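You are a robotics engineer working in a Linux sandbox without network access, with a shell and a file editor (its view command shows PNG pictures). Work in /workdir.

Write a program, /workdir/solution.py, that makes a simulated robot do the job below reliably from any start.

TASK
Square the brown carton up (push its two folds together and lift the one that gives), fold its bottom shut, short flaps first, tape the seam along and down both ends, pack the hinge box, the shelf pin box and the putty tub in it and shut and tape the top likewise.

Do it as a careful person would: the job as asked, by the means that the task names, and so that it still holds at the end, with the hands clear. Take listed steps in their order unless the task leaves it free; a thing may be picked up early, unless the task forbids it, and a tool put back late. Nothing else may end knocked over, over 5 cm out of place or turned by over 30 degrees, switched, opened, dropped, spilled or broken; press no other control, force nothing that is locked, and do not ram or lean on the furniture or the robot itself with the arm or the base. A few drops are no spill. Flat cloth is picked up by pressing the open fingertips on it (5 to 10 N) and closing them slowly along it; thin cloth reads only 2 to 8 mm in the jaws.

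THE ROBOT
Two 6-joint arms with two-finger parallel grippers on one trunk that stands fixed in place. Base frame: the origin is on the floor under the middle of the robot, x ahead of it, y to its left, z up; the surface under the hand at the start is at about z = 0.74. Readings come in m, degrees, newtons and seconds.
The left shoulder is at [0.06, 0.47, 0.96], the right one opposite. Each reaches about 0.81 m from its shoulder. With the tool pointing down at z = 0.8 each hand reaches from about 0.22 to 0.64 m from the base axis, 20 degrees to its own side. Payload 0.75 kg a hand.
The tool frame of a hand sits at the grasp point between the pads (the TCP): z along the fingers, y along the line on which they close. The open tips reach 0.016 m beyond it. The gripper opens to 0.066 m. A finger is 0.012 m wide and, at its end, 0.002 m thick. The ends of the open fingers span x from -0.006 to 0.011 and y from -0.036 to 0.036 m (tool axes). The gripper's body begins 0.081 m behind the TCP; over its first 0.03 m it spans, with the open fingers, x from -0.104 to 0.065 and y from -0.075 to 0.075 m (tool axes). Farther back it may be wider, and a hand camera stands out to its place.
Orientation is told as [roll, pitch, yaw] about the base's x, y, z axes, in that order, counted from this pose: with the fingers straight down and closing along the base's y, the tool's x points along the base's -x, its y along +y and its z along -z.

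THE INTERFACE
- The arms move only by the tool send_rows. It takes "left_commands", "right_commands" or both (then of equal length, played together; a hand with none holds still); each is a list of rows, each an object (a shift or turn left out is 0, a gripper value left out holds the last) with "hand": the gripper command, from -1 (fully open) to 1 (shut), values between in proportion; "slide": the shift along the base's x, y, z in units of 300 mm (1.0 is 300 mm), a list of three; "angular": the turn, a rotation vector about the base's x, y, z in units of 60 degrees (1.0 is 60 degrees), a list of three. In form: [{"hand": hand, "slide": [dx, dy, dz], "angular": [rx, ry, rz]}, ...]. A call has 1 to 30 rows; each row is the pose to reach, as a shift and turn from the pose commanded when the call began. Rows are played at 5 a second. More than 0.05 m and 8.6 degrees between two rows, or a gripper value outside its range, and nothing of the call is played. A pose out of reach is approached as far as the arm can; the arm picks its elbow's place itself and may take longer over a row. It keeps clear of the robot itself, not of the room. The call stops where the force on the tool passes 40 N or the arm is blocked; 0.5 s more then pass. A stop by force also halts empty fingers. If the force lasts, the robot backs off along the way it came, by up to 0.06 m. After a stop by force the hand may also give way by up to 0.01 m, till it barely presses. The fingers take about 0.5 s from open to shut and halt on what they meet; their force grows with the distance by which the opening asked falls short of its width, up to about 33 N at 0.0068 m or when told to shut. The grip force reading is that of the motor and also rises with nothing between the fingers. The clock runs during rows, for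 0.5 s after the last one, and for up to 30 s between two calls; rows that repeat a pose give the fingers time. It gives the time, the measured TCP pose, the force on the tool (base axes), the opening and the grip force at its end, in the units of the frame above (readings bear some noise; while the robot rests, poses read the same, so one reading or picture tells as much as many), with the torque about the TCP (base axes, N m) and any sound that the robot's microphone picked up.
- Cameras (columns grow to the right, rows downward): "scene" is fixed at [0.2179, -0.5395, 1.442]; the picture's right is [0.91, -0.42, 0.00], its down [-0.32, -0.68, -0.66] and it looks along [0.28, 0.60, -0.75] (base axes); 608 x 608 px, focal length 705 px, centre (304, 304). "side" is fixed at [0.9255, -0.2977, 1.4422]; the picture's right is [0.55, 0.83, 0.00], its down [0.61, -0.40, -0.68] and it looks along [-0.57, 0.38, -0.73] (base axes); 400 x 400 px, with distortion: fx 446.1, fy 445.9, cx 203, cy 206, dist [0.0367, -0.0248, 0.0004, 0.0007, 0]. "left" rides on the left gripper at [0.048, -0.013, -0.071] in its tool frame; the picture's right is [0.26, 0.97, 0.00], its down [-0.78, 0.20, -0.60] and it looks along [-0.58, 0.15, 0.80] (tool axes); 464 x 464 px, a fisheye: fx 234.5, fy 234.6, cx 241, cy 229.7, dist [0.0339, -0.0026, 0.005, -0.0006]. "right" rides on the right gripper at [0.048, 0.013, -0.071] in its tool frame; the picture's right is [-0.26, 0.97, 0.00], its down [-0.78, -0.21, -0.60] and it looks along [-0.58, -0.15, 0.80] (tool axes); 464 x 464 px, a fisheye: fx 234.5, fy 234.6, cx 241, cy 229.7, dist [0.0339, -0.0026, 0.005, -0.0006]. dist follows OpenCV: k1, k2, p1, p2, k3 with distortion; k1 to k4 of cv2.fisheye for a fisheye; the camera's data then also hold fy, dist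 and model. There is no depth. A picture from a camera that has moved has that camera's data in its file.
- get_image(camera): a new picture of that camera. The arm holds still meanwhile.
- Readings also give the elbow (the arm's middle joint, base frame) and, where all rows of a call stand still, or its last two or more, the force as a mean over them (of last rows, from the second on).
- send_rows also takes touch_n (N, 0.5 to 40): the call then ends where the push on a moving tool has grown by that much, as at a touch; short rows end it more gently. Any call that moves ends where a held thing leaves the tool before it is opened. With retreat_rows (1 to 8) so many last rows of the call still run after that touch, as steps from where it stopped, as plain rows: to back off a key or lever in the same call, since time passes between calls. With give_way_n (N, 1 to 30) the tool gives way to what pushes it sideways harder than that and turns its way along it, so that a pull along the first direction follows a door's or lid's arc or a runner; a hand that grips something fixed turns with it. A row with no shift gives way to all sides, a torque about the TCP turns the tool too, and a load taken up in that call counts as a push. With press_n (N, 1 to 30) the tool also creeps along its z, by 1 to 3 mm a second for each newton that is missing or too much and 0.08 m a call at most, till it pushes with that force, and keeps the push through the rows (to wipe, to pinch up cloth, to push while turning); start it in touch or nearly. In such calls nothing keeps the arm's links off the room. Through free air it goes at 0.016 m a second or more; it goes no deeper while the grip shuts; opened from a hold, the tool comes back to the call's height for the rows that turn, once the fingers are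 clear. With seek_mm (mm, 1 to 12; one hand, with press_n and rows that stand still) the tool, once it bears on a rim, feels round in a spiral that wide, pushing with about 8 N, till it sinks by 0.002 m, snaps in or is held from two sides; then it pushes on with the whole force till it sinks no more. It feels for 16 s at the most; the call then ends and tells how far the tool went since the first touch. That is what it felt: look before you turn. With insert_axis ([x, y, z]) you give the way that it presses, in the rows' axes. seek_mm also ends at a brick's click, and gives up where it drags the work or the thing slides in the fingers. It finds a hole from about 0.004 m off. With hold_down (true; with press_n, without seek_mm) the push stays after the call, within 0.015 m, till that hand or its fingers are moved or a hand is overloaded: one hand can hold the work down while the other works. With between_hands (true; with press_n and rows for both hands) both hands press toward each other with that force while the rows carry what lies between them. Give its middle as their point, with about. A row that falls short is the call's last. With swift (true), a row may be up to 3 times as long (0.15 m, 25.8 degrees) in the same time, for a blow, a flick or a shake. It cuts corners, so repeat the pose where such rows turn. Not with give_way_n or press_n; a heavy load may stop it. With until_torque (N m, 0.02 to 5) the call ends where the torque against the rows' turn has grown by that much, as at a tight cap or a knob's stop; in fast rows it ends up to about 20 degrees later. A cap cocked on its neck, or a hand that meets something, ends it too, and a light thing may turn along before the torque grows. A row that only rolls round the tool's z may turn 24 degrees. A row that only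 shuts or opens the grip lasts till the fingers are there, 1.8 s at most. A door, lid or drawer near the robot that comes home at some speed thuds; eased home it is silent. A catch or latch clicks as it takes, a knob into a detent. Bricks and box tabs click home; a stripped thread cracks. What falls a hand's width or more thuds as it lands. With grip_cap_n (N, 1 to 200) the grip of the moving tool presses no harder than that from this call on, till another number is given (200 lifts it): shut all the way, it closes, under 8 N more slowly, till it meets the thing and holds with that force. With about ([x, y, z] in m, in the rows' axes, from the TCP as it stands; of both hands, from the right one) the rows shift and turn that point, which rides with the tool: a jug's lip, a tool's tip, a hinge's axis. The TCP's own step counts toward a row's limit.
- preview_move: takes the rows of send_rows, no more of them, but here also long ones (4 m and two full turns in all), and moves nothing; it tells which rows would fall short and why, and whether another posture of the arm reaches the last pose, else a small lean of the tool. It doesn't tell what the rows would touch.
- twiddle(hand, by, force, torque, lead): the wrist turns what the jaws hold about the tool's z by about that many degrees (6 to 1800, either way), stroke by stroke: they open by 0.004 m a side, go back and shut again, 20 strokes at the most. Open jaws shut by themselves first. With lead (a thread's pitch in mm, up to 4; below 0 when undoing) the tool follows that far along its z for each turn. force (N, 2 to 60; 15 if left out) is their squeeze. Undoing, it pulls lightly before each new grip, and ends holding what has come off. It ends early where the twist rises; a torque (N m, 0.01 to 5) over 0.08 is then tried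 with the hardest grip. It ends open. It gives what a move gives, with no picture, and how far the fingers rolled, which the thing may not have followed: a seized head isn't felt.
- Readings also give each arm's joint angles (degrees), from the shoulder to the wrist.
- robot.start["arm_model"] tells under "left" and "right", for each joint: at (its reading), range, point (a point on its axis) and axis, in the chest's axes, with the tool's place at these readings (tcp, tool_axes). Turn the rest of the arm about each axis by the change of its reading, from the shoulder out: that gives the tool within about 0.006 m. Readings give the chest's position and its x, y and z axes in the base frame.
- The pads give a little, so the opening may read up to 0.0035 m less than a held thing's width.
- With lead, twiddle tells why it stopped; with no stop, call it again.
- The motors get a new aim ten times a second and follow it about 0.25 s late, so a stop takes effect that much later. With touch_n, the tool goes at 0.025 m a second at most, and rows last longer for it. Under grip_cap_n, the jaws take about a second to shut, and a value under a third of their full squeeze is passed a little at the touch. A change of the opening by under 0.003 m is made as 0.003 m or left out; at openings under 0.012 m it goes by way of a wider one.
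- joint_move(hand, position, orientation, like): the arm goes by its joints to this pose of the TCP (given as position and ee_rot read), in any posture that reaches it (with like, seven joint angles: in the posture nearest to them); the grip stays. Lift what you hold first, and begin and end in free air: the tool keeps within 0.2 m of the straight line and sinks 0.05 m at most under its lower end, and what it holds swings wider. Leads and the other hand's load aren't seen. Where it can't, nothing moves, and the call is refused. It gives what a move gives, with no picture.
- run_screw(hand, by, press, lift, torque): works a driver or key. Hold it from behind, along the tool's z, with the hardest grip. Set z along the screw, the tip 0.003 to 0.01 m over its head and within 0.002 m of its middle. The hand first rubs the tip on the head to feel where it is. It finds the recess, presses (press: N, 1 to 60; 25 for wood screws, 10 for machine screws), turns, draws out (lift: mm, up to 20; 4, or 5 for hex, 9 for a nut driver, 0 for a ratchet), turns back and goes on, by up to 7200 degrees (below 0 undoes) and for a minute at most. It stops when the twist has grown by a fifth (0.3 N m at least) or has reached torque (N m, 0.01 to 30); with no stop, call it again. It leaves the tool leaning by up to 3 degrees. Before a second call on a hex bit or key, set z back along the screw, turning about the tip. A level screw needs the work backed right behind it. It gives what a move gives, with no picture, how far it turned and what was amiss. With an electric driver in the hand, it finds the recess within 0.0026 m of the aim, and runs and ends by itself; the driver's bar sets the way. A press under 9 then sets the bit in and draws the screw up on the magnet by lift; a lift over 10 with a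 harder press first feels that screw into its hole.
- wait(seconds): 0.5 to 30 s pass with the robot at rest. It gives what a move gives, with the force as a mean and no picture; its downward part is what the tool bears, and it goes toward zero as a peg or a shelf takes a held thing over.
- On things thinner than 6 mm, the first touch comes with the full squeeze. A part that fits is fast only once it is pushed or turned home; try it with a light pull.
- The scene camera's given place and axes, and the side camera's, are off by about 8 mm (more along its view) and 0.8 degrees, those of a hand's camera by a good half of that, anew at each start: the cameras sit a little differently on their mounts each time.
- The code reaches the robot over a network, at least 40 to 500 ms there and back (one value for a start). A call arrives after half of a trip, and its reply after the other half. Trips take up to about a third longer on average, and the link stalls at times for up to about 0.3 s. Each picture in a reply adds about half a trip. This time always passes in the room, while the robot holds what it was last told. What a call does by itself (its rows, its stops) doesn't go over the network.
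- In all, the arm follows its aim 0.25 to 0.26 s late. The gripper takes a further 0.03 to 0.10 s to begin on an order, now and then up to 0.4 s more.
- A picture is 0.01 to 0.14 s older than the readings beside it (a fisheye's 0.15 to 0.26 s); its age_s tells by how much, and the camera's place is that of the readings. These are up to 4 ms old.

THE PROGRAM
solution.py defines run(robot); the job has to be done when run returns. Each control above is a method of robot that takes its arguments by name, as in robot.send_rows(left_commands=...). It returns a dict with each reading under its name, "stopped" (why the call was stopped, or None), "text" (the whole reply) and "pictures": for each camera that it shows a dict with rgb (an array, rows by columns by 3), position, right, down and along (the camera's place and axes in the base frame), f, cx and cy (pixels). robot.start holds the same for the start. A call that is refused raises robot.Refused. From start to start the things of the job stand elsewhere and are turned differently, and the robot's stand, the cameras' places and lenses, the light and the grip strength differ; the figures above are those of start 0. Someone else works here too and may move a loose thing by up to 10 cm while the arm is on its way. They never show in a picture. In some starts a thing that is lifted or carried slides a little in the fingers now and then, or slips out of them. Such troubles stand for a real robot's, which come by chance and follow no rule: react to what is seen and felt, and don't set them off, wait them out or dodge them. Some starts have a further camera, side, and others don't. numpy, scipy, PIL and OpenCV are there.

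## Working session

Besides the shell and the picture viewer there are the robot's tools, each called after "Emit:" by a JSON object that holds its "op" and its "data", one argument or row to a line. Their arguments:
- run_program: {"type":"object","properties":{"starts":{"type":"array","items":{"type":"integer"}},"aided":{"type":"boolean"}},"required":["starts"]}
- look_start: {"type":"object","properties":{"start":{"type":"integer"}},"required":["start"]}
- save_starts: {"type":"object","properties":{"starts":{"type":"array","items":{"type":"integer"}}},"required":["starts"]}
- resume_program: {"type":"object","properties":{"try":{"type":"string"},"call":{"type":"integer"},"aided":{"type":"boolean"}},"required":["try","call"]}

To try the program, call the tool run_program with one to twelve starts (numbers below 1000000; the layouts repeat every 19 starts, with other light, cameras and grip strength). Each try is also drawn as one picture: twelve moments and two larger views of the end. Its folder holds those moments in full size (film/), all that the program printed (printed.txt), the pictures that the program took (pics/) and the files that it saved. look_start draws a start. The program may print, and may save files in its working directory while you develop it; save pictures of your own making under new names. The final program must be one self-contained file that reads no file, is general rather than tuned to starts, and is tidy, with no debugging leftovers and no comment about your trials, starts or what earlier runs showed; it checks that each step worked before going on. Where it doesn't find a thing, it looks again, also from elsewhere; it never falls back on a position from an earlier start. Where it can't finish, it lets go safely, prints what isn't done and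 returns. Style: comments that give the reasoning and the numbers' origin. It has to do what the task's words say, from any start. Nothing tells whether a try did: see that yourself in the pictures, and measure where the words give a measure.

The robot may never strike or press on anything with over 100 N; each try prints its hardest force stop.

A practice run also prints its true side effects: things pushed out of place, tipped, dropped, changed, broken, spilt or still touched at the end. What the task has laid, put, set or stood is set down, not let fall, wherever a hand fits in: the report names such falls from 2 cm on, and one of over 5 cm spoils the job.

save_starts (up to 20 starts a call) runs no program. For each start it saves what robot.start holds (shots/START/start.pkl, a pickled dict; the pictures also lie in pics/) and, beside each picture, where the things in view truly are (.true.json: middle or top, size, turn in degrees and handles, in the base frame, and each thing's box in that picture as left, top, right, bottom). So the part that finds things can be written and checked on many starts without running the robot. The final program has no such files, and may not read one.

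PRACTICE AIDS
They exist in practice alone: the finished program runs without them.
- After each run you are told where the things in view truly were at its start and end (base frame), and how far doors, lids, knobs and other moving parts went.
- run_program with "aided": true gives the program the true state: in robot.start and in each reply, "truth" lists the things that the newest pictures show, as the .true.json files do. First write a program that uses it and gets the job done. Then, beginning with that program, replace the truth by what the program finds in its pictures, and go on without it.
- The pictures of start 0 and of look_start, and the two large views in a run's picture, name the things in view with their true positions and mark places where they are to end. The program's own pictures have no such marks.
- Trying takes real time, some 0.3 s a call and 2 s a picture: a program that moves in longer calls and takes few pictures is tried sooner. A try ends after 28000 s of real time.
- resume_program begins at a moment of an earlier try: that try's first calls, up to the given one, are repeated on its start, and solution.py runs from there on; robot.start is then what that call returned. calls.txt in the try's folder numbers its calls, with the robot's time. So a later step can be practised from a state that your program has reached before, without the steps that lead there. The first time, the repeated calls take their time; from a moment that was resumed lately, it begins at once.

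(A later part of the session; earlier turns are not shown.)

```bash
cd /workdir && cat src/c_motion.py src/c_seen.py
```

```text
# ---------------------------------------------------------------- moving
# Degrees by which each joint's command has to differ from its goal: the sag under the arm's
# own weight, and the lead that it takes to overcome the joint's friction.
SAG = vec(0, -0.9, -0.4, 0, 0, 0)
FRICTION = vec(0.13, 0.6, 0.45, 0.22, 0.24, 0.18)
GIVE = vec(0.72, 0.17, 0.22, 0.9, 0.45, 0.9)     # degrees that each joint yields per N m
OPEN, SHUT = -1.0, 1.0

# Fingertip position and tool axes as they truly are, and the force that the tips are to exert there.
Pose = namedtuple("Pose", "p R push", defaults=[np.zeros(3)])


def opening(width):
    """The gripper command for this gap between the fingers."""
    return max(OPEN, (0.03 - width) / 0.04)


class Hindered(Exception):
    """A move was cut short, or a step saw that it could not go on. It may be tried afresh."""


class Unfinished(Exception):
    """A step could not be done."""


class Arm:
    """Turns true poses into commands, and readings into true poses."""

    def __init__(self, hand):
        self.hand = hand
        self.error, self.cast = np.zeros(12), None      # see View
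        self.trim = np.zeros(6)           # what settling has added; it fades as the arm moves on
        self.lead = np.zeros(6)           # -1 to 1: the way that each joint last moved
        self.point, self.frame = TIP * Z, np.eye(3)      # what poses refer to, in the tool frame

    def read(self, reply):
        R = Rotation.from_euler("xyz", reply[self.hand + "_ee_rot"], degrees=True).as_matrix() @ DOWN
        self.reading = vec(*reply[self.hand + "_position"]), R
        self.joints = inverse(self.hand, *self.reading, np.delete(reply[self.hand + "_joint angles"], 2))
        self.force = vec(*reply[self.hand + "_wrist_force"])
        self.width = reply[self.hand + "_width"]

    @property
    def pose(self):
        p, R = forward(self.hand, self.joints + self.error[:6])
        return Pose(p + R @ self.point, R @ self.frame)

    def steer(self, thing=None):
        """From now on poses are those of a held thing that is at this pose now, or of the bare tips."""
        p, R = forward(self.hand, self.joints + self.error[:6])
        self.point, self.frame = (R.T @ (thing.p - p), R.T @ thing.R) if thing else (TIP * Z, np.eye(3))
        p, R = forward(self.hand, self.goal + self.error[:6])
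        self.aim = Pose(p + R @ self.point, R @ self.frame, self.aim.push)

    def hold_here(self):
        """After a stop the robot counts its rows from the measured pose."""
        self.sent, self.aim, self.goal = self.reading, self.pose, self.joints

    def joints_for(self, pose):
        R = pose.R @ self.frame.T
        return inverse(self.hand, pose.p - R @ self.point, R, self.goal) - self.error[:6]

    def command_for(self, pose):
        goal = self.joints_for(pose)
        self.lead = np.clip(self.lead + (goal - self.goal) / 0.15, -1, 1)
        self.trim = self.trim * math.exp(-np.abs(goal - self.goal).max() / 25)
        self.aim, self.goal = pose, goal
        command = goal + SAG + self.trim + self.lead * FRICTION
        if pose.push.any():
            wrench = np.r_[pose.push, np.cross(pose.R @ self.frame.T @ self.point, pose.push)]
            command = command + GIVE * np.degrees(wrench @ jacobian(self.hand, goal))
        return forward(self.hand, np.clip(command, JOINT_MIN + 0.5, JOINT_MAX - 0.5))

    def rows_for(self, poses, grip):
        p0, R0 = self.sent
        rows = []
        for pose in poses:
            p, R = self.sent = self.command_for(pose)
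            rows.append({"slide": ((p - p0) / 0.3).tolist(), "angular": (turn_of(R @ R0.T) / 60).tolist()})
            if grip is not None:
                rows[-1]["hand"] = float(grip)
        return rows

    def correct(self):
        miss = self.goal - self.joints
        self.lead = np.where(np.abs(miss) > 0.15, np.sign(miss), self.lead)
        self.trim = np.clip(self.trim + 0.6 * miss, -1.5, 1.5)


def between(a, b, count):
    share = np.arange(1, count + 1) / count
    turns = Slerp([0, 1], Rotation.from_matrix([a.R, b.R]))(share).as_matrix()
    return [Pose(a.p + s * (b.p - a.p), R, a.push + s * (b.push - a.push)) for s, R in zip(share, turns)]


class Body:
    def __init__(self, robot):
        self.robot = robot
        self.arms = {hand: Arm(hand) for hand in HANDS}
        self.left, self.right = self.arms.values()
        self.heard = ""                   # sounds since this was last emptied
        self.unsure = set(HANDS)          # hands of which the last commanded pose isn't known
        self.read(robot.start)
        for arm in self.arms.values():
            arm.hold_here()

    def read(self, reply):
        for arm in self.arms.values():
            arm.read(reply)
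        self.heard += str(reply.get("heard") or "")
        return reply

    def call(self, control, **arguments):
        """Raises Hindered unless the robot did all of it."""
        try:
            reply = self.read(control(**arguments))
            stop, short = reply["stopped"], [key for key in reply if "out of reach" in key]
        except self.robot.Refused as refusal:
            stop, short = None, [str(refusal)]
        if stop or short:
            self.unsure.update(HANDS if short else ())
            for arm in self.arms.values():
                arm.hold_here()
            raise Hindered(stop or short[0])

    def jump(self, hand, pose, wrist=None):
        """Go by the joints. Unlike rows this names an absolute pose, so the command is known afterwards."""
        arm = self.arms[hand]
        if wrist:
            arm.goal = np.r_[arm.goal[:3], wrist]
        p, R = arm.sent = arm.command_for(pose)
        rpy = Rotation.from_matrix(R @ DOWN).as_euler("xyz", degrees=True)
        self.call(self.robot.joint_move, hand=hand, position=p.tolist(), orientation=rpy.tolist(),
                  like=np.insert(arm.goal, 2, 0).tolist())
        self.unsure.discard(hand)

    def swing_wrist(self, hand, pose, wrist):
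        """Into the posture nearest to these wrist angles. The robot doesn't always find a way at once."""
        for higher in 0.01, 0.02, 0.04:
            with suppress(Hindered):
                return self.jump(hand, pose._replace(p=pose.p + higher * Z), wrist)
        return self.jump(hand, pose, wrist)

    def move(self, speed=0.15, grip=None, left=None, right=None, **options):
        """Take one hand, or both in step, through a pose or a list of poses."""
        ways = {hand: way if isinstance(way, list) else [way] for hand, way in zip(HANDS, (left, right)) if way}
        for hand in sorted(self.unsure & set(ways)):
            self.jump(hand, self.arms[hand].pose)
        poses = {hand: [] for hand in ways}
        for leg in zip(*(zip([self.arms[hand].aim] + way, way) for hand, way in ways.items())):
            # Five rows a second; 5 degrees or 5 N a row leave room for the lead under the limit of 8.6 degrees.
            count = max(max(np.linalg.norm(b.p - a.p) * 5 / speed,
                            (np.linalg.norm(turn_of(b.R @ a.R.T)) + np.linalg.norm(b.push - a.push)) / 5)
                        for a, b in leg)
            for hand, (a, b) in zip(ways, leg):
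                poses[hand] += between(a, b, max(1, math.ceil(count - 1e-6)))
        for first in range(0, max(map(len, poses.values())), 30):
            rows = {hand + "_commands": self.arms[hand].rows_for(poses[hand][first:first + 30], grip) for hand in ways}
            self.call(self.robot.send_rows, **rows, **options)

    def settle(self, *hands, within=0.0015):
        """In free air: take out what the soft joints still miss their aim by."""
        for _ in range(4):
            off = [arm for arm in map(self.arms.get, hands) if np.linalg.norm(arm.pose.p - arm.aim.p) > within]
            if not off:
                return
            for arm in off:
                arm.correct()
            self.move(**{arm.hand: arm.aim for arm in off})

    def grip(self, hand, value, **options):
        self.move(grip=value, **{hand: self.arms[hand].aim}, **options)

    def pause(self, seconds):
        self.read(self.robot.wait(seconds=seconds))

    def look(self, *hands):
        """Pictures lag by up to 0.26 s, so the arms first come to rest."""
        self.pause(0.5)
        views = []
        for arm in map(self.arms.get, hands):
            data = self.robot.get_image(camera=arm.hand)["pictures"][arm.hand]
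            views.append(View(arm.hand, data, arm.joints, arm.error, arm.cast))
            arm.cast = views[-1].cast
        return views

    def withdraw(self, *hands):
        """Back along the fingers, then up to over the standing carton's flaps."""
        for hand in hands:
            p, R, _ = self.arms[hand].pose
            back = p - 0.03 * R[:, 2]
            with suppress(Hindered):
                self.move(0.06, **{hand: [Pose(back, R), Pose(vec(*back[:2], max(back[2], 1.02)), R)]})

    @contextmanager
    def attempt(self, *hands):
        """If the work within is hindered, these hands get clear; the caller then looks how things stand."""
        try:
            yield
        except Hindered as reason:
            print("Backing off:", reason)
            self.withdraw(*hands)


# ---------------------------------------------------------------- fitting shapes to pictures
def quad(a, b, c, d):
    """A face as 24 points, since its edges are curved in a fisheye."""
    return np.concatenate([np.linspace(p, q, 6, endpoint=False) for p, q in ((a, b), (b, c), (c, d), (d, a))])


def block(low, high):
    ring = np.array([(0, 0, 0), (0, 1, 0), (0, 1, 1), (0, 0, 1)])
    return [quad(*(low + np.roll(ring + side * X, k, 1) * np.subtract(high, low))) for k in range(3) for side in (0, 1)]


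def disc(centre, radius):
    return np.array([centre + radius * vec(cos(a), sin(a), 0) for a in range(0, 360, 15)])


class Sight:
    """Pictures in which each pixel speaks for a thing's colour (1), against it (-1) or is too dark to tell."""

    def __init__(self, views, colour):
        self.views, self.votes = views, []
        for view in views:
            rgb = cv2.blur(view.rgb, (3, 3))
            vote = np.clip(colour(rgb), -1, 1)
            self.votes.append(np.float32(vote * np.clip(rgb.max(2) / np.where(vote > 0, 0.1, 0.3) - 0.7, 0, 1)))

    def masks(self, faces):
        for view in self.views:
            mask = np.zeros(view.rgb.shape[:2], np.uint8)
            for polygon in np.int32(view.pixel(faces) * 16):
                cv2.fillPoly(mask, [polygon], 1, shift=4)
            yield mask

    def score(self, faces):
        return sum(cv2.mean(vote, mask)[0] * cv2.countNonZero(mask) for vote, mask in zip(self.votes, self.masks(faces)))

    def contrast(self, faces, width=3):
        """1 if the colour fills so many px within the whole outline and none outside it; 0 by chance."""
        inner, outer, ring = [], [], np.ones((2 * width + 1, 2 * width + 1), np.uint8)
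        for vote, mask in zip(self.votes, self.masks(faces)):
            inner += list(vote[mask > cv2.erode(mask, ring)])
            outer += list(vote[mask < cv2.dilate(mask, ring)])
        return sum(s * np.sum(band) / (np.abs(band).sum() + 20) for s, band in ((0.5, inner), (-0.5, outer)))

    def fit(self, faces_at, guesses, steps):
        """From the best of the guesses, climb to the values whose faces cover the most of the colour."""
        x = np.array(max(guesses, key=lambda guess: self.score(faces_at(guess))), float)
        for scale in (1, -0.4, 0.15):
            simplex = x + scale * np.vstack([0 * x, np.diag(steps)])
            x = minimize(lambda x: -self.score(faces_at(x)), x, method="Nelder-Mead",
                         options={"initial_simplex": simplex, "maxfev": 6 * len(x)**2}).x
        return x

    def spots(self, z, size, count=4):
        """Places at this height above the table round which the colour is densest."""
        step = 0.005
        grid = np.stack(np.meshgrid(np.arange(0.17, 0.66, step), np.arange(-0.62, 0.62, step), [z]), -1)[:, :, 0]
        votes = sum(view.inside(view.pixel(grid)) * sample(vote, view.pixel(grid)).clip(0)
                    for view, vote in zip(self.views, self.votes))
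        dense, found = cv2.GaussianBlur(votes, (0, 0), size / step / 3), []
        for _ in range(count):
            found.append(grid[np.unravel_index(dense.argmax(), dense.shape)])
            dense[np.linalg.norm(grid - found[-1], axis=2) < size / 2] = -1
        return found


# ---------------------------------------------------------------- the carton
END = LONG / 2 + BOARD       # a short wall's outer face


class Carton(namedtuple("Carton", "x y yaw lying short long lower wall", defaults=[90])):
    """The middle of its walls, its heading, whether it lies on a long wall, and by how many degrees the upper
    (if it lies, the far) short and long flaps and the lower ones are folded in."""

    def at(self, place):
        return Carton(*place, *self[3:])

    @property
    def R(self):
        """Its axes: x across the seam, y along it, z out of the upper opening."""
        return turn(self.yaw * Z) @ turn(90 * self.lying * Y)

    @property
    def middle(self):
        height = SHORT / 2 + BOARD if self.lying else HALF_HEIGHT + max(FLAP * cos(self.lower), BOARD / 2)
        return vec(self.x, self.y, TABLE + height)

    @property
    def rim(self):
        """The origin of its axes, midway between the upper long flaps' creases."""
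        return self.middle + HALF_HEIGHT * self.R[:, 2]

    def pose(self, p, R, push=(0, 0, 0)):
        return Pose(self.rim + self.R @ p, self.R @ R, self.R @ push)

    def faces(self, flaps=None):
        """Walls and flaps; flaps gives the four upper ones each its own angle."""
        across = vec(-SHORT * sin(self.wall) - 2 * BOARD, SHORT * cos(self.wall), 0)
        a, b = vec(SHORT / 2 + BOARD, -END, 0), vec(SHORT / 2 + BOARD, END, 0)
        ring, corners = (a, b, b + across, a + across, a), []
        for p, q, angle in zip(ring, ring[1:], flaps or 2 * (self.long, self.short)):
            along = unit(q - p)
            inward, half = vec(-along[1], along[0], 0), (HALF_HEIGHT - BOARD * (np.linalg.norm(q - p) < LONG)) * Z
            # The corners are notched by the card's thickness, and each flap is 6 mm narrower than its wall.
            p, q = p + 0.002 * along + 0.0005 * inward, q - 0.002 * along + 0.0005 * inward
            corners.append((p - half, q - half, q + half, p + half))
            p, q = p + 0.004 * along, q - 0.004 * along
            for s, fold in (1, angle), (-1, self.lower):
                edge = s * half + FLAP * (sin(fold) * inward + s * cos(fold) * Z)
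                corners.append((p + s * half, q + s * half, q + edge, p + edge))
        return self.middle + quad(*np.swapaxes(corners, 0, 1)).swapaxes(0, 1) @ self.R.T


def card(rgb):
    return (warmth(rgb) - 0.12) / 0.07


def fit_carton(views, guesses):
    """The carton in whichever of the guessed states fits the pictures best, and how well."""
    sight, fits = Sight(views, card), []
    for guess in guesses:
        for yaw in guess.yaw + vec(0, -25, 25):
            places = [(guess.x + x, guess.y + y, yaw) for x in (0, -0.06, 0.06) for y in (0, -0.06, 0.06)]
            fits.append(guess.at(sight.fit(lambda x: guess.at(x).faces(), places, (0.02, 0.02, 8))))
    best = max(fits, key=lambda fit: sight.score(fit.faces()))
    flaps = 2 * [best.long, best.short]
    if best.lying and not best.long:
        *place, wall = sight.fit(lambda x: best.at(x[:3])._replace(wall=x[3]).faces(),
                                 [(*best[:3], best.wall)], (0.01, 0.01, 3, 10))
        best = best.at(place)._replace(wall=wall)
    elif not best.lying:
        for i in (0, 2, 1, 3):
            # A flap that is hidden keeps its guess: 20 px have to speak for each 5 degrees of change.
            flaps[i] = max(range(0, 91, 5), key=lambda angle: sight.score(best.faces(flaps[:i] + [angle] + flaps[i + 1:]))
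                           - 4 * abs(angle - flaps[i]))
        place = sight.fit(lambda x: best.at(x).faces(flaps), [best[:3]], (0.005, 0.005, 2))
        best = best.at(place)._replace(long=min(flaps[::2]), short=min(flaps[1::2]))
    return best, sight.contrast(best.faces(flaps))


def bare_spots(views, carton):
    """Of spots 2 cm apart up the right end, along the seam and down the left end, those without tape.
    Tape is warmer by 0.13 or more than the card 5 cm to either side."""
    legs = [[vec(0, s * END, z) for z in (-0.01, -0.03, -0.048)] for s in (-1, 1)]
    spots = legs[0][::-1] + [vec(0, y, BOARD / 2) for y in np.linspace(-0.1, 0.1, 11)] + legs[1]
    across = np.outer((-0.008, 0, 0.008, -0.05, -0.042, 0.042, 0.05), X)
    bare = []
    for number, spot in enumerate(spots):
        view = views[int(spot[1] < 0)]
        seen = warmth(sample(cv2.blur(view.rgb, (3, 3)), view.pixel(carton.rim + (spot + across) @ carton.R.T)))
        if np.median(seen[:3]) - np.median(seen[3:]) < 0.06:
            bare.append(number)
    return bare


# ---------------------------------------------------------------- the tape gun
ROLLER, ROLL, ROLL_RADIUS = vec(0.2346, -0.033, 0), vec(0.129, 0.027, 0), 0.055
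GUN_RED = np.array(block(vec(-0.06, -0.0105, -0.014), vec(0.062, 0.0105, 0.014))
                   + [disc(ROLL + 0.026 * Z, 0.038)]) - ROLLER
GUN_LIES = TABLE + 0.029


def red(rgb):
    r, g, b = np.moveaxis(rgb, 2, 0)
    return (np.minimum(r - g, r - 2 * g + b) / (r + 0.1) - 0.13) / 0.08


def gun_faces(gun):
    return gun.p + GUN_RED @ gun.R.T


def lying_gun(x, y, yaw):
    """The gun's pose from the place of its roll."""
    return Pose(vec(x, y, GUN_LIES) + turn(yaw * Z) @ (ROLLER - ROLL), turn(yaw * Z))


def fit_lying_gun(views):
    sight = Sight(views, red)
    guesses = [(x, y, yaw) for x, y, _ in sight.spots(GUN_LIES + 0.026, 0.07) for yaw in range(-180, 180, 8)]
    gun = lying_gun(*sight.fit(lambda x: gun_faces(lying_gun(*x)), guesses, (0.01, 0.01, 5)))
    return gun, sight.contrast(gun_faces(gun))


def fit_held_gun(view, gun, tips):
    def slipped(x):
        pivot, twist, along, deep = x
        R = turn(gun.R @ vec(0, pivot, twist))
        return Pose(tips + R @ (gun.p - tips) + gun.R @ vec(along, 0, deep), R @ gun.R)

    sight = Sight([view], red)
    guesses = [(pivot, twist, 0, 0) for pivot in (0, -6, 6, -12, 12) for twist in (0, -6, 6)]
    gun = slipped(sight.fit(lambda x: gun_faces(slipped(x)), guesses, (3, 3, 0.004, 0.003)))
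    return gun, sight.contrast(gun_faces(gun))


# ---------------------------------------------------------------- the goods
def blue(rgb):
    r, g, b = np.moveaxis(rgb, 2, 0)
    return (((b - np.maximum(r, g)) / (b + 0.1) - 0.15) / 0.08).clip(-0.3)


def green(rgb):
    r, g, b = np.moveaxis(rgb, 2, 0)
    return (((g - np.maximum(r, b)) / (g + 1) - 0.1) / 0.04).clip(-0.3)


def yellow(rgb):
    r, g, b = np.moveaxis(rgb, 2, 0)
    return ((np.min([r - b, 2 * g - r - b, 3 * r - 2.5 * g], 0) / (r + 0.2) - 0.16) / 0.08).clip(-0.3)


# Berth: its place on the carton's floor, side by side with 1 cm between. Pitch: that of the hand that sets it there.
Good = namedtuple("Good", "name colour size berth pitch")
GOODS = (Good("hinge box", blue, (0.1, 0.052, 0.036), (0.017, 0.055), 17),
         Good("shelf pin box", green, (0.075, 0.045, 0.03), (0.025, -0.001), 18),
         Good("putty tub", yellow, (0.054, 0.054, 0.04), (0.028, -0.06), 19))
RETURNS_BOARD = TABLE + 0.012


def good_faces(good):
    """What has the good's colour, about the middle of its top: all of a box, the lid of the tub."""
    if good.colour is yellow:
        return np.array([disc(-depth * Z, good.size[0] / 2) for depth in (0, 0.004, 0.008)])
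    return np.array(block(np.multiply(good.size, (-0.5, -0.5, -1)), np.multiply(good.size, (0.5, 0.5, 0))))


def fit_good(views, good):
    sight, fits = Sight(views, good.colour), []
    for x, y, _ in sight.spots(RETURNS_BOARD + good.size[2], good.size[0], 14):
        for ground in RETURNS_BOARD, TABLE:
            shape = good_faces(good)

            def faces_at(place):
                return vec(*place[:2], ground + good.size[2]) + shape @ turn(place[2] * Z).T

            place = sight.fit(faces_at, [(x, y, yaw) for yaw in range(0, 180, 15)], (0.008, 0.008, 10))
            fits.append((Pose(vec(*place[:2], ground + good.size[2]), turn(place[2] * Z)), sight.contrast(faces_at(place))))
    return max(fits, key=lambda fit: fit[1])


def lies_inside(views, carton, good):
    """Its colour shows through the carton's mouth."""
    mouth = carton.rim + quad(*[(0.065 * x, 0.095 * y, FLAP) for x, y in ((1, 1), (1, -1), (-1, -1), (-1, 1))]) @ carton.R.T
    sight = Sight(views, lambda rgb: good.colour(rgb / np.maximum(rgb.max(2, keepdims=True), 0.2)))      # it is shady there
    return sum(np.sum(vote[mask > 0] > 0.5) for vote, mask in zip(sight.votes, sight.masks(mouth[None]))) > 100
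```

```bash
cd /workdir && cat src/f_tape.py
```

```text
# ---------------------------------------------------------------- taking the gun up and laying it down
GUN_STANDS = vec(0.40, -0.34)
# The forearm's roll, the wrist's bend and the hand's roll. Only bent backward like this
# has the wrist the range to go from the lying gun through the whole taping stroke.
WRIST_BACK, WRIST_AHEAD = (-170, -60, 10), (0, 80, 30)


def on_handle(arm, gun):
    """Deep on the handle, next to the heavy roll. The hand leans sideways by as much as keeps
    the forearm's roll 7 degrees off its stop."""
    for lean in range(4, 18):
        R = gun.R @ turn(lean * X) @ turn(8 * Y) @ turn(180 * Z) @ DOWN
        p = gun.p + gun.R @ (vec(0.043, 0, -0.022) - ROLLER)
        if -168 < inverse("right", p - TIP * R[:, 2], R, vec(0, 0, 0, *WRIST_BACK))[3] - arm.error[3] < 0:
            break
    return p, R


def standing_up(gun):
    """The gun from lying to standing on its roller. The table bears it, or it would pivot in the jaws."""
    yaw = atan2(gun.R[1, 0], gun.R[0, 0])
    return [Pose(vec(*(gun.p[:2] + k * (GUN_STANDS - gun.p[:2])), TABLE + 0.029 * cos(90 * k) + 0.018 * sin(90 * k)),
                 turn((yaw - (120 + yaw) * k**2) * Z) @ turn(90 * k * Y), min(1.5, 15 * k) * Z)
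            for k in np.linspace(0, 1, 11)]


GUN_HANGS = Pose(vec(0.44, -0.3, 0.86), turn(-120 * Z) @ turn(90 * Y), 3 * Z)      # it weighs 3 N


def holds_gun(body):
    return 0.018 < body.right.width < 0.028      # the handle reads 22 mm


def take_gun(body, gun):
    """Grip the handle; gives where the gun lay."""
    p, R = on_handle(body.right, gun)
    body.swing_wrist("right", Pose(p + 0.16 * Z, turn(10 * X) @ R), WRIST_BACK)
    body.move(grip=opening(0.04), right=Pose(p - 0.07 * R[:, 2], R))
    close, contrast = fit_lying_gun(body.look("right"))
    if contrast < SURE or np.linalg.norm(close.p - gun.p) > 0.03:
        raise Hindered("the tape gun is no longer where it was seen")
    p, R = on_handle(body.right, close)
    body.move(0.05, right=[Pose(p - 0.05 * R[:, 2], R), Pose(p, R)])
    body.settle("right")
    body.grip("right", SHUT)
    if not holds_gun(body):
        raise Hindered("the jaws missed the tape gun")
    body.right.steer(close)
    return close


def sight_gun(body):
    """The gun gives in the jaws; steer by where the hand's camera sees it now."""
    view, = body.look("right")
    p, R = forward("right", body.right.joints + body.right.error[:6])
    gun, contrast = fit_held_gun(view, body.right.pose, p + TIP * R[:, 2])
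    if not holds_gun(body):
        raise Hindered("the tape gun has slipped out")
    if contrast > 0.25:      # the fingers hide half of the outline
        body.right.steer(gun)


def lay_gun_down(body, place):
    """Lift it over the carton, stand it on the table and let it sink onto its side."""
    for _ in range(3):
        with body.attempt():
            if holds_gun(body):
                p, R, _ = body.right.pose
                way = standing_up(place)[::-1]
                if np.linalg.norm(p[:2] - GUN_HANGS.p[:2]) > 0.05:
                    body.move(0.04, right=Pose(vec(*p[:2], p[2] + 0.02), R, 3 * Z))
                body.move(0.08, right=GUN_HANGS)
                sight_gun(body)
                body.move(0.06, right=[way[0]._replace(p=way[0].p + 0.03 * Z)] + way)
            break


def leave_gun(body):
    body.right.steer()
    body.grip("right", opening(0.04))
    p, R, _ = body.right.aim
    body.move(0.08, right=[Pose(p - 0.07 * R[:, 2], R), Pose(vec(*p[:2], max(p[2], 0.92)), turn(10 * X) @ R)])
    body.swing_wrist("right", Pose(vec(0.38, -0.25, 1.04), leaning("right", 20, 0)), WRIST_AHEAD)


# ---------------------------------------------------------------- taping
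WALL = END + 0.0125      # the roller's axle when it bears on a short wall


def on_seam(carton, y, z, lean=0, ahead=0, down=0):
    """The roller's axle, z above the shut flaps, with the handle leaning ahead by so much.
    The tape's pull swings the roller out in the jaws and pressing swings it back; x makes up for that."""
    x = np.interp(y, (-0.1, WALL), (np.interp(z, (-0.06, 0), (-0.003, -0.007)), 0.005))
    return carton.pose(vec(x, y, z + BOARD / 2), turn(-lean * X) @ turn(180 * Z) @ turn(90 * Y), vec(0, ahead, 3 - down))


def roll(body, carton, *stations, speed=0.03):
    body.move(speed, right=[on_seam(carton, *station) for station in stations])


def astride(carton, y, z, push=0):
    """The open left hand with a fingertip on each long flap."""
    return carton.pose(vec(0, y, z + 0.007), leaning("left", 30, -90), -push * Z)


def beside_seam(carton, z, push=0):
    """The left hand holds the carton down at its far edge, out of the gun's way."""
    return carton.pose(vec(0.062, 0.04, z + 0.007), turn(-50 * Z) @ leaning("left", 45, 0), -push * Z)


def tape_up_first_end(body, carton):
    """The gun stays upright: with the handle leaning back, the tape's pull would lift the roller off the wall."""
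    roll(body, carton, (-0.15, -0.058, -5), speed=0.08)
    body.settle("right", within=0.003)
    roll(body, carton, (-WALL, -0.058, -5), (-WALL, -0.058, -5, 15))
    for z in (-0.04, -0.02, 0):
        roll(body, carton, (-WALL, z, -5, 15, -3), speed=0.02)
    roll(body, carton, (-WALL, 0.008, -5, 9, -3), (-0.12, 0.016, -5, 5, -3), (-0.112, 0.023, -5, 3, -3), speed=0.02)
    roll(body, carton, (-0.105, 0.016, -5, 1), (-0.105, 0.012, -5, 1, 10), (-0.08, 0.012, 0, 2, 10))


def tape_down_last_end(body, carton):
    """Leaning by 60 degrees the roller bears on the wall; raising the handle brings the blade down and cuts."""
    roll(body, carton, (0.105, 0.012, 61, 0, 5))
    roll(body, carton, (0.115, 0.012, 61), (0.128, 0.003, 61), (WALL, -0.003, 61, -5), (WALL, -0.003, 61, -12))
    roll(body, carton, (WALL, -0.018, 60, -12), speed=0.02)
    roll(body, carton, (WALL, -0.034, 55, -12), speed=0.02)
    roll(body, carton, (WALL, -0.034, 45, -10))
    roll(body, carton, (0.137, -0.034, 45))


def tape(body, carton):
    body.move(0.08, right=[GUN_HANGS, on_seam(carton, -0.19, 0.03)])
    sight_gun(body)
    body.move(grip=OPEN, left=astride(carton, 0, 0.07))
    body.settle("left")
    if Sight(body.look("left"), card).contrast(carton.faces(), 15) < 0.25:
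        raise Hindered("the carton is no longer where it was seen")
    body.move(0.04, left=[astride(carton, 0, 0.04), astride(carton, 0, 0.002, 14)])
    tape_up_first_end(body, carton)
    # The first few centimetres of tape already hold both flaps.
    body.move(left=[astride(carton, 0, 0.012), astride(carton, 0.03, 0.052)])
    body.move(grip=SHUT, left=beside_seam(carton, 0.04))
    body.move(0.04, left=beside_seam(carton, 0, 15))
    roll(body, carton, (0.035, 0.012, 0, 2, 10), (0.10, 0.012, 26, 2, 10))
    tape_down_last_end(body, carton)


def lift_off(body, carton):
    """The gun rises clear of the carton and comes back over it, slowly: the arm is near full stretch."""
    for _ in range(3):
        with body.attempt():
            p, R, _ = body.right.aim
            if holds_gun(body) and (p - carton.rim) @ carton.R[:, 1] > -0.17:
                body.move(0.025, right=Pose(vec(*p[:2], carton.rim[2] + 0.075), R, 3 * Z))
                roll(body, carton, (-0.17, 0.075), speed=0.05)
            break
    p, R, _ = body.left.aim
    body.move(0.08, left=[Pose(p, R), Pose(vec(*p[:2], max(p[2], carton.rim[2] + 0.09)), R)])


def inspect_tape(body, carton):
    """Where the tape is missing from the seam and the first 6 cm of both ends."""
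    body.move(left=carton.pose(vec(0.03, 0.2, 0.12), turn(-20 * Z) @ leaning("left", 50, 0)),
              right=carton.pose(vec(-0.04, -0.25, 0.11), turn(-15 * Z) @ leaning("right", 50, 0)))
    return bare_spots(body.look(*HANDS), carton)


def seal(body, carton, bench):
    """Tape the seam until it is seen covered."""
    for _ in range(4):
        carton, gun = shift(body, carton, bench, bench.for_taping, (0.022, 0.018, 4)), find_gun(body)
        with body.attempt():
            gun = take_gun(body, gun)
            if np.linalg.norm(gun.p - bench.gun.p) > 0.04:      # else it is only as it was laid back
                bench.gun = gun
            body.move(0.08, right=standing_up(gun))
            tape(body, carton)
        lift_off(body, carton)
        lay_gun_down(body, bench.gun)
        leave_gun(body)
        carton = find_carton(body, carton._replace(short=90, long=90), carton)
        if carton.long > 65 and not inspect_tape(body, carton):
            return carton._replace(short=90, long=90)
    raise Unfinished("the tape does not cover the whole seam")
```

```bash
cd /workdir && cat src/d_task.py
```

```text
# ---------------------------------------------------------------- looking
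def leaning(hand, lean, spin, pitch=0):
    """Fingers down, spun about the upright, then leant to point toward the other arm and pitched to
    point back at the robot. At a spin of 90 the camera is on the inner side, at -90 on the outer."""
    s = SIDE[hand]
    return turn(pitch * Y) @ turn(-s * lean * X) @ turn(s * spin * Z) @ DOWN


# Fingertip x, y (own side), z, then lean, spin and pitch: postures as unlike as those of the job,
# all with the marked-out work place in the part of the picture that the fingers leave free.
SURVEY = [(0.36, 0.15, 0.97, 10, 0, 0), (0.36, 0.13, 0.95, 30, 60, 0), (0.38, 0.16, 0.95, 15, -80, 0),
          (0.42, 0.20, 0.91, 55, -40, 15), (0.33, 0.20, 0.91, 60, 10, -25)]
SURE = 0.45      # the contrast of a fit that is believed: a right one has 0.6 or more, a wrong one about 0.3


def survey(body):
    """Find the flat carton and, from its known size, both arms' errors."""
    for higher in 0, 0.02, 0.06, 0.1:
        views = []
        for x, y, z, *turns in SURVEY:
            poses = {hand: Pose(vec(x, SIDE[hand] * y, z + higher), leaning(hand, *turns)) for hand in HANDS}
            # The hand that starts nearer the middle gets out of the other's way first.
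            for hand in sorted(body.unsure, key=lambda hand: SIDE[hand] * body.arms[hand].pose.p[1]):
                body.jump(hand, poses[hand])
            with body.attempt():
                body.move(**poses)
            views += body.look(*HANDS)
        rough = rough_flat(views)
        if rough is None:
            continue
        errors, (x, y, yaw) = calibrate(views, rough)
        carton = Carton(x + SHORT / 2 * sin(yaw), y - SHORT / 2 * cos(yaw), yaw, True, 0, 0, 0, 2)
        # It fits every picture only if it lay still meanwhile.
        if min(Sight(pair, card).contrast(carton.faces(), 6) for pair in zip(views[::2], views[1::2])) > SURE:
            for hand, arm in body.arms.items():
                arm.error = errors[hand]
                arm.steer()
            return carton
    raise Unfinished("the flat carton is not to be seen")


def overlook(body, y, farther=0):
    body.move(grip=OPEN, **{hand: Pose(vec(0.39, y + SIDE[hand] * (0.19 + farther), 1.07), leaning(hand, 38, 0, 6))
                            for hand in HANDS})
    return body.look(*HANDS)


def find_carton(body, *guesses):
    """Look from both ends, and if that leaves doubt, again from wider apart."""
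    for farther in 0, 0.05, 0.1:
        carton, contrast = fit_carton(overlook(body, np.clip(guesses[0].y, -0.12, 0.12), farther), guesses)
        if contrast > SURE:
            return carton
        guesses = (*guesses, carton)
    raise Unfinished("the carton is not to be made out")


def find_gun(body):
    for place in (0.42, -0.32, 1.04), (0.42, -0.2, 1.08), (0.38, -0.42, 1.08):
        body.move(grip=OPEN, right=Pose(vec(*place), leaning("right", 3, 0, 5)))
        gun, contrast = fit_lying_gun(body.look("right"))
        if contrast > SURE:
            return gun
    raise Unfinished("the tape gun is not to be seen")


def find_good(body, good):
    for x, y, spin in (0.40, 0.36, -90), (0.40, 0.32, 0), (0.42, 0.22, -60):
        body.move(grip=OPEN, left=Pose(vec(x, y, 1.03), leaning("left", 0, spin)))
        top, contrast = fit_good(body.look("left"), good)
        if contrast > SURE:
            return top
    raise Unfinished(f"the {good.name} is not to be seen")


WORK_X = 0.376      # midway between the robot's base plate and the placard


class Bench:
    """The free stretch of table between the tape gun and the goods."""

    def __init__(self, body):
        self.gun = find_gun(body)
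        tops = {good: find_good(body, good) for good in GOODS}
        self.left_edge = min(top.p[1] + (good_faces(good) @ top.R[1]).min() for good, top in tops.items())

    @property
    def right_edge(self):
        return (self.gun.p + self.gun.R @ (ROLL - ROLLER))[1] + ROLL_RADIUS

    @property
    def middle(self):
        """The carton's x, y, yaw for work with both hands; a level hand needs 0.25 m from there."""
        y = min(self.right_edge + 0.27, (self.right_edge + self.left_edge) / 2)
        return vec(WORK_X, np.clip(y, -0.04, 0.09), 0)

    @property
    def for_packing(self):
        """Farther right the left arm would be at full stretch over the flaps."""
        return np.maximum(self.middle, (0, 0.02, 0))

    @property
    def for_taping(self):
        """Turned by 40 degrees, the whole seam is within the right arm's reach."""
        return vec(WORK_X, np.clip(self.right_edge + 0.172, -0.018, 0.01), 40)


# ---------------------------------------------------------------- squaring up
class Folds:
    """Poses of the shut fingertips on the two folds of the carton while it lies on a long wall."""

    def __init__(self, carton):
        self.R = turn(carton.yaw * Z)
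        self.origin = vec(carton.x, carton.y, TABLE + BOARD) - LONG / 2 * self.R[:, 1]
        self.raised = dict.fromkeys(HANDS, 0.0)      # how much too high each fingertip's height reads

    def corner(self, hand, y, z, lean, squeeze=0, down=0):
        """The tips' leading corner, 9 mm off the tool's axis, at y, z from the right fold's crease.
        A corner lets the fold turn; a finger's flat side would hold it shut."""
        R = self.R @ leaning(hand, lean, 90)
        return Pose(self.origin + self.R @ vec(0, y, z + self.raised[hand]) - 0.009 * R[:, 0], R,
                    self.R @ vec(0, -SIDE[hand] * squeeze, -down))

    def lifter(self, angle, squeeze=0, down=0, y=0, z=0):
        """The left fold is the one that gives: it rises on an arc as wide as a short wall."""
        return self.corner("left", LONG + SHORT * cos(angle) + y, SHORT * sin(angle) + z, 17, squeeze, down)

    def anvil(self, angle, squeeze=0, down=0, y=0, z=0):
        """Its heel is on the table. It leans back as the wall rises, since the camera stands out 34 degrees."""
        lean = np.interp(angle, (55, 88), (17, 38))
        return self.corner("right", y - 0.003 * sin(angle), z + 0.011 * sin(lean) - BOARD, lean, squeeze, down)


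def reach_folds(body, carton):
    """Bring a fingertip to each fold. The gun may lie 3 cm from the right one, so that hand comes in steeply."""
    folds, angle, lean = Folds(carton), carton.wall, np.interp(carton.wall, (20, 80), (-10, 35))
    body.move(grip=SHUT, left=[folds.lifter(0, y=0.05, z=z) for z in (0.2, 0.07)],
              right=[folds.corner("right", -0.01, z, lean) for z in (0.2, 0.07)])
    if Sight(body.look(*HANDS), card).contrast(carton.faces(), 9) < SURE:
        raise Hindered("the carton is no longer where it was seen")
    body.move(0.06, left=folds.lifter(0, y=0.05, z=0.01), right=folds.corner("right", -0.011, 0.01, lean))
    body.settle(*HANDS)
    # The folds are 7 mm high; a light touch on the table tells each tip's height better than sight.
    body.move(0.02, left=folds.lifter(0, 0, 2, 0.05, -0.002), right=folds.corner("right", -0.011, -0.0055, lean, 0, 2))
    folds.raised = {hand: arm.pose.p[2] - arm.aim.p[2] - 0.002 for hand, arm in body.arms.items()}
    body.move(left=folds.lifter(angle, y=0.05), right=folds.corner("right", -0.011, -0.001, lean))
    # A shove away from the gun gives the right hand room to lean.
    folds.origin = folds.origin + 0.032 * folds.R[:, 1]
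    body.move(0.04, left=folds.lifter(angle, y=0.014), right=folds.anvil(angle, y=0.005, z=0.002))
    body.move(0.02, right=[folds.anvil(angle, y=-0.002, z=0.002), folds.anvil(angle, 0, 2, -0.002)])
    body.settle("left", within=0.001)
    body.move(0.02, left=folds.lifter(angle))
    return folds


def push_open(body, carton, place):
    def squeeze(angle):
        """Like a toggle, the flat carton takes 26 N at first and little once it has begun to open."""
        return np.interp(angle, (5, 8, 14, 25, 35, 45, 58), (26, 24, 18, 10, 7, 5, 4))

    folds, first = reach_folds(body, carton), carton.wall
    forces = np.linspace(2, squeeze(first), 7)
    body.move(left=[folds.lifter(first, f) for f in forces], right=[folds.anvil(first, f, 1) for f in forces])
    arc = [(max(a, first), squeeze(max(a, first))) for a in (5, 8, 14, 25, 35, 45, 58)]
    body.move(0.03, left=[folds.lifter(*a) for a in arc], right=[folds.anvil(*a, z=a[0] / 2e4) for a in arc])
    # Between the tips it goes to where the right wall can swing out 0.1 m without meeting the gun.
    folds.origin, folds.R = vec(0.38, place[1] + 0.05 - LONG / 2, TABLE + BOARD), np.eye(3)
    body.move(0.06, left=folds.lifter(*arc[-1]), right=folds.anvil(*arc[-1], z=0.0035))
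    body.move(0.04, left=[folds.lifter(a, 2, 2) for a in (73, 88)], right=[folds.anvil(a, 2, z=0.002) for a in (73, 88)])
    # Pinned to the table by the left hand, it is bent on by the 42 degrees that its creases spring back.
    body.move(left=folds.lifter(90, 2, 12))
    body.move(right=[folds.corner("right", -0.06, 0.09, 38), folds.corner("right", -0.2, 0.16, 45)])
    body.move(0.06, left=[folds.lifter(a, 1, 10 if a < 115 else 5) for a in np.linspace(90, 132, 8)])
    body.pause(SETTING)
    body.move(0.06, left=[folds.lifter(a, z=max(0, 100 - a) / 1000) for a in np.linspace(132, 65, 10)])


SETTING = 6      # seconds in which a held crease takes its set


def square_up(body, carton, place):
    square = Carton(0.38, place[1] + 0.05, 0, True, 0, 0, 0)
    carton = find_carton(body, carton)
    for _ in range(5):
        with body.attempt(*HANDS):
            push_open(body, carton._replace(wall=carton.wall if carton.wall > 6 else 2), place)
        carton = find_carton(body, square, square._replace(wall=45), square._replace(wall=5), carton)
        if carton.wall > 80:
            return carton._replace(wall=90)
    raise Unfinished("the carton does not stay square")


# ---------------------------------------------------------------- shifting and turning over
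def both(body, place, carton, stations, **options):
    """Both hands alike, each at its own end of the carton, so that their pushes cancel."""
    body.move(**{hand: [place(carton, hand, *station) for station in stations] for hand in HANDS}, **options)


def on_short_wall(carton, hand, off=0, up=0, push=0):
    """Both open fingertips side by side. A lying carton is pushed low down, or it would shear.
    To swivel a standing one far, the right wrist has the range only with its camera inward."""
    s, frame = SIDE[hand], turn(carton.yaw * Z)
    camera_out = carton.lying or hand == "left"
    R = leaning(hand, 24, -90) if camera_out else leaning(hand, 45, 90)
    z = TABLE + 0.04 if carton.lying else carton.rim[2] - 0.02
    spot = vec(0, s * (END + off), z + up) - (-0.002 if camera_out else 0.009) * R[:, 0]
    return Pose(vec(carton.x, carton.y, 0) + frame @ spot, frame @ R, -s * push * frame @ Y)


def shove(body, carton, goal):
    """Turn the carton square, push it along y and turn it to the goal's yaw. One thing at a time:
    the fingers' sides are slick, so nothing would keep it from drifting across them."""
    way = [carton._replace(yaw=yaw) for yaw in np.linspace(carton.yaw, 0, 5)]
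    way += [goal._replace(yaw=yaw) for yaw in np.linspace(0, goal.yaw, 5)]
    both(body, on_short_wall, carton, [(0.035, 0.06), (0.015,)], grip=OPEN)
    body.settle(*HANDS, within=0.003)
    both(body, on_short_wall, carton, [(0,), (0, 0, 5)], speed=0.04)
    body.move(0.08, **{hand: [on_short_wall(step, hand, 0, 0, 5) for step in way] for hand in HANDS})
    both(body, on_short_wall, goal, [(0,), (0.012,)], speed=0.05)
    both(body, on_short_wall, goal, [(0.03, 0.06)])


def clasp(spot, hand, yaw, off=0, squeeze=0, up=0, lean=80):
    """The shut fingertips end-on against a short wall: only their ends grip on card."""
    s, frame = SIDE[hand], turn(yaw * Z)
    return Pose(spot + frame @ vec(0, s * (END + off), up), frame @ leaning(hand, lean, -75), -s * squeeze * frame @ Y)


def carry(body, way, squeeze):
    """Clasp the carton between both hands and take it along a way of (point between the tips, yaw)."""
    (start, yaw), (end, _) = way[0], way[-1]
    both(body, clasp, start, [(yaw, 0.04, 0, 0.14, 45), (yaw, 0.015, 0, 0.04, 70), (yaw, 0.01)], grip=SHUT)
    body.settle(*HANDS)
    both(body, clasp, start, [(yaw,), (yaw, 0, squeeze)], speed=0.04)
    body.move(0.1, **{hand: [clasp(spot, hand, yaw, 0, squeeze) for spot, yaw in way[1:-1]] for hand in HANDS})
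    both(body, clasp, end, [(0, 0, squeeze), (0,), (0, 0.008, 0, 0.002)], speed=0.03)
    both(body, clasp, end, [(0, 0.015, 0, 0.04, 70), (0, 0.04, 0, 0.1, 55)])


def drag(body, carton, goal):
    steps = [carton.at(place) for place in np.linspace(carton[:3], goal[:3], 8)]
    carry(body, [(step.middle + 0.035 * step.R[:, 2], step.yaw) for step in steps], 6)


def shift(body, carton, bench, goal, within):
    """Move the carton over the table till it is seen that near to the goal's x, y and yaw."""
    for _ in range(5):
        off = np.abs(goal - carton[:3]) > within
        if not off.any():
            break
        # Along x it has to be dragged, for which there is room only in the middle.
        if off[0] and abs(carton.y - bench.middle[1]) < 0.02 and abs(carton.yaw) < 10:
            means, hoped = drag, carton.at(bench.middle)
        else:
            means, hoped = shove, carton.at(bench.middle if off[0] else goal)._replace(x=carton.x)
        with body.attempt(*HANDS):
            means(body, carton, hoped)
        carton = carton.at(find_carton(body, hoped, carton)[:3])
    return carton


def tip_over(body, carton, bench):
    """A quarter turn that brings the far side up. Lifted 43 mm beyond its middle, the carton
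    swivels on the fingertips and hangs that way by itself."""
    if carton.lying:
        after, rise = carton.at(bench.middle)._replace(lying=False), 0
    else:       # the folded flaps put its centre of mass 12 mm toward the open end
        after, rise = Carton(*(bench.middle - 0.04 * X), True, 0, 0, 90), -0.012
    for squeeze in 5, 7, 9, 9:
        carton = shift(body, carton, bench, bench.middle, (0.06, 0.015, 6))
        start = carton.middle + turn(carton.yaw * Z) @ vec(0.043, 0, rise)
        end = after.middle + vec(-rise, 0, 0.043)
        # So high that the corner on which it rolls just leaves the table.
        top = vec(*end[:2], TABLE + math.hypot(start[2] - TABLE, end[2] - TABLE) + 0.015)
        up = [(start + (k, k, min(1, 0.15 + 1.8 * k)) * (top - start), (1 - k) * carton.yaw) for k in np.linspace(0, 1, 7)]
        with body.attempt(*HANDS):
            carry(body, [(start, carton.yaw), *up, (end + 0.012 * Z, 0), (end + 0.002 * Z, 0)], squeeze)
        carton = find_carton(body, after, carton)._replace(wall=90)
        if carton.lying == after.lying:
            return carton
    raise Unfinished("the carton does not turn over")
```

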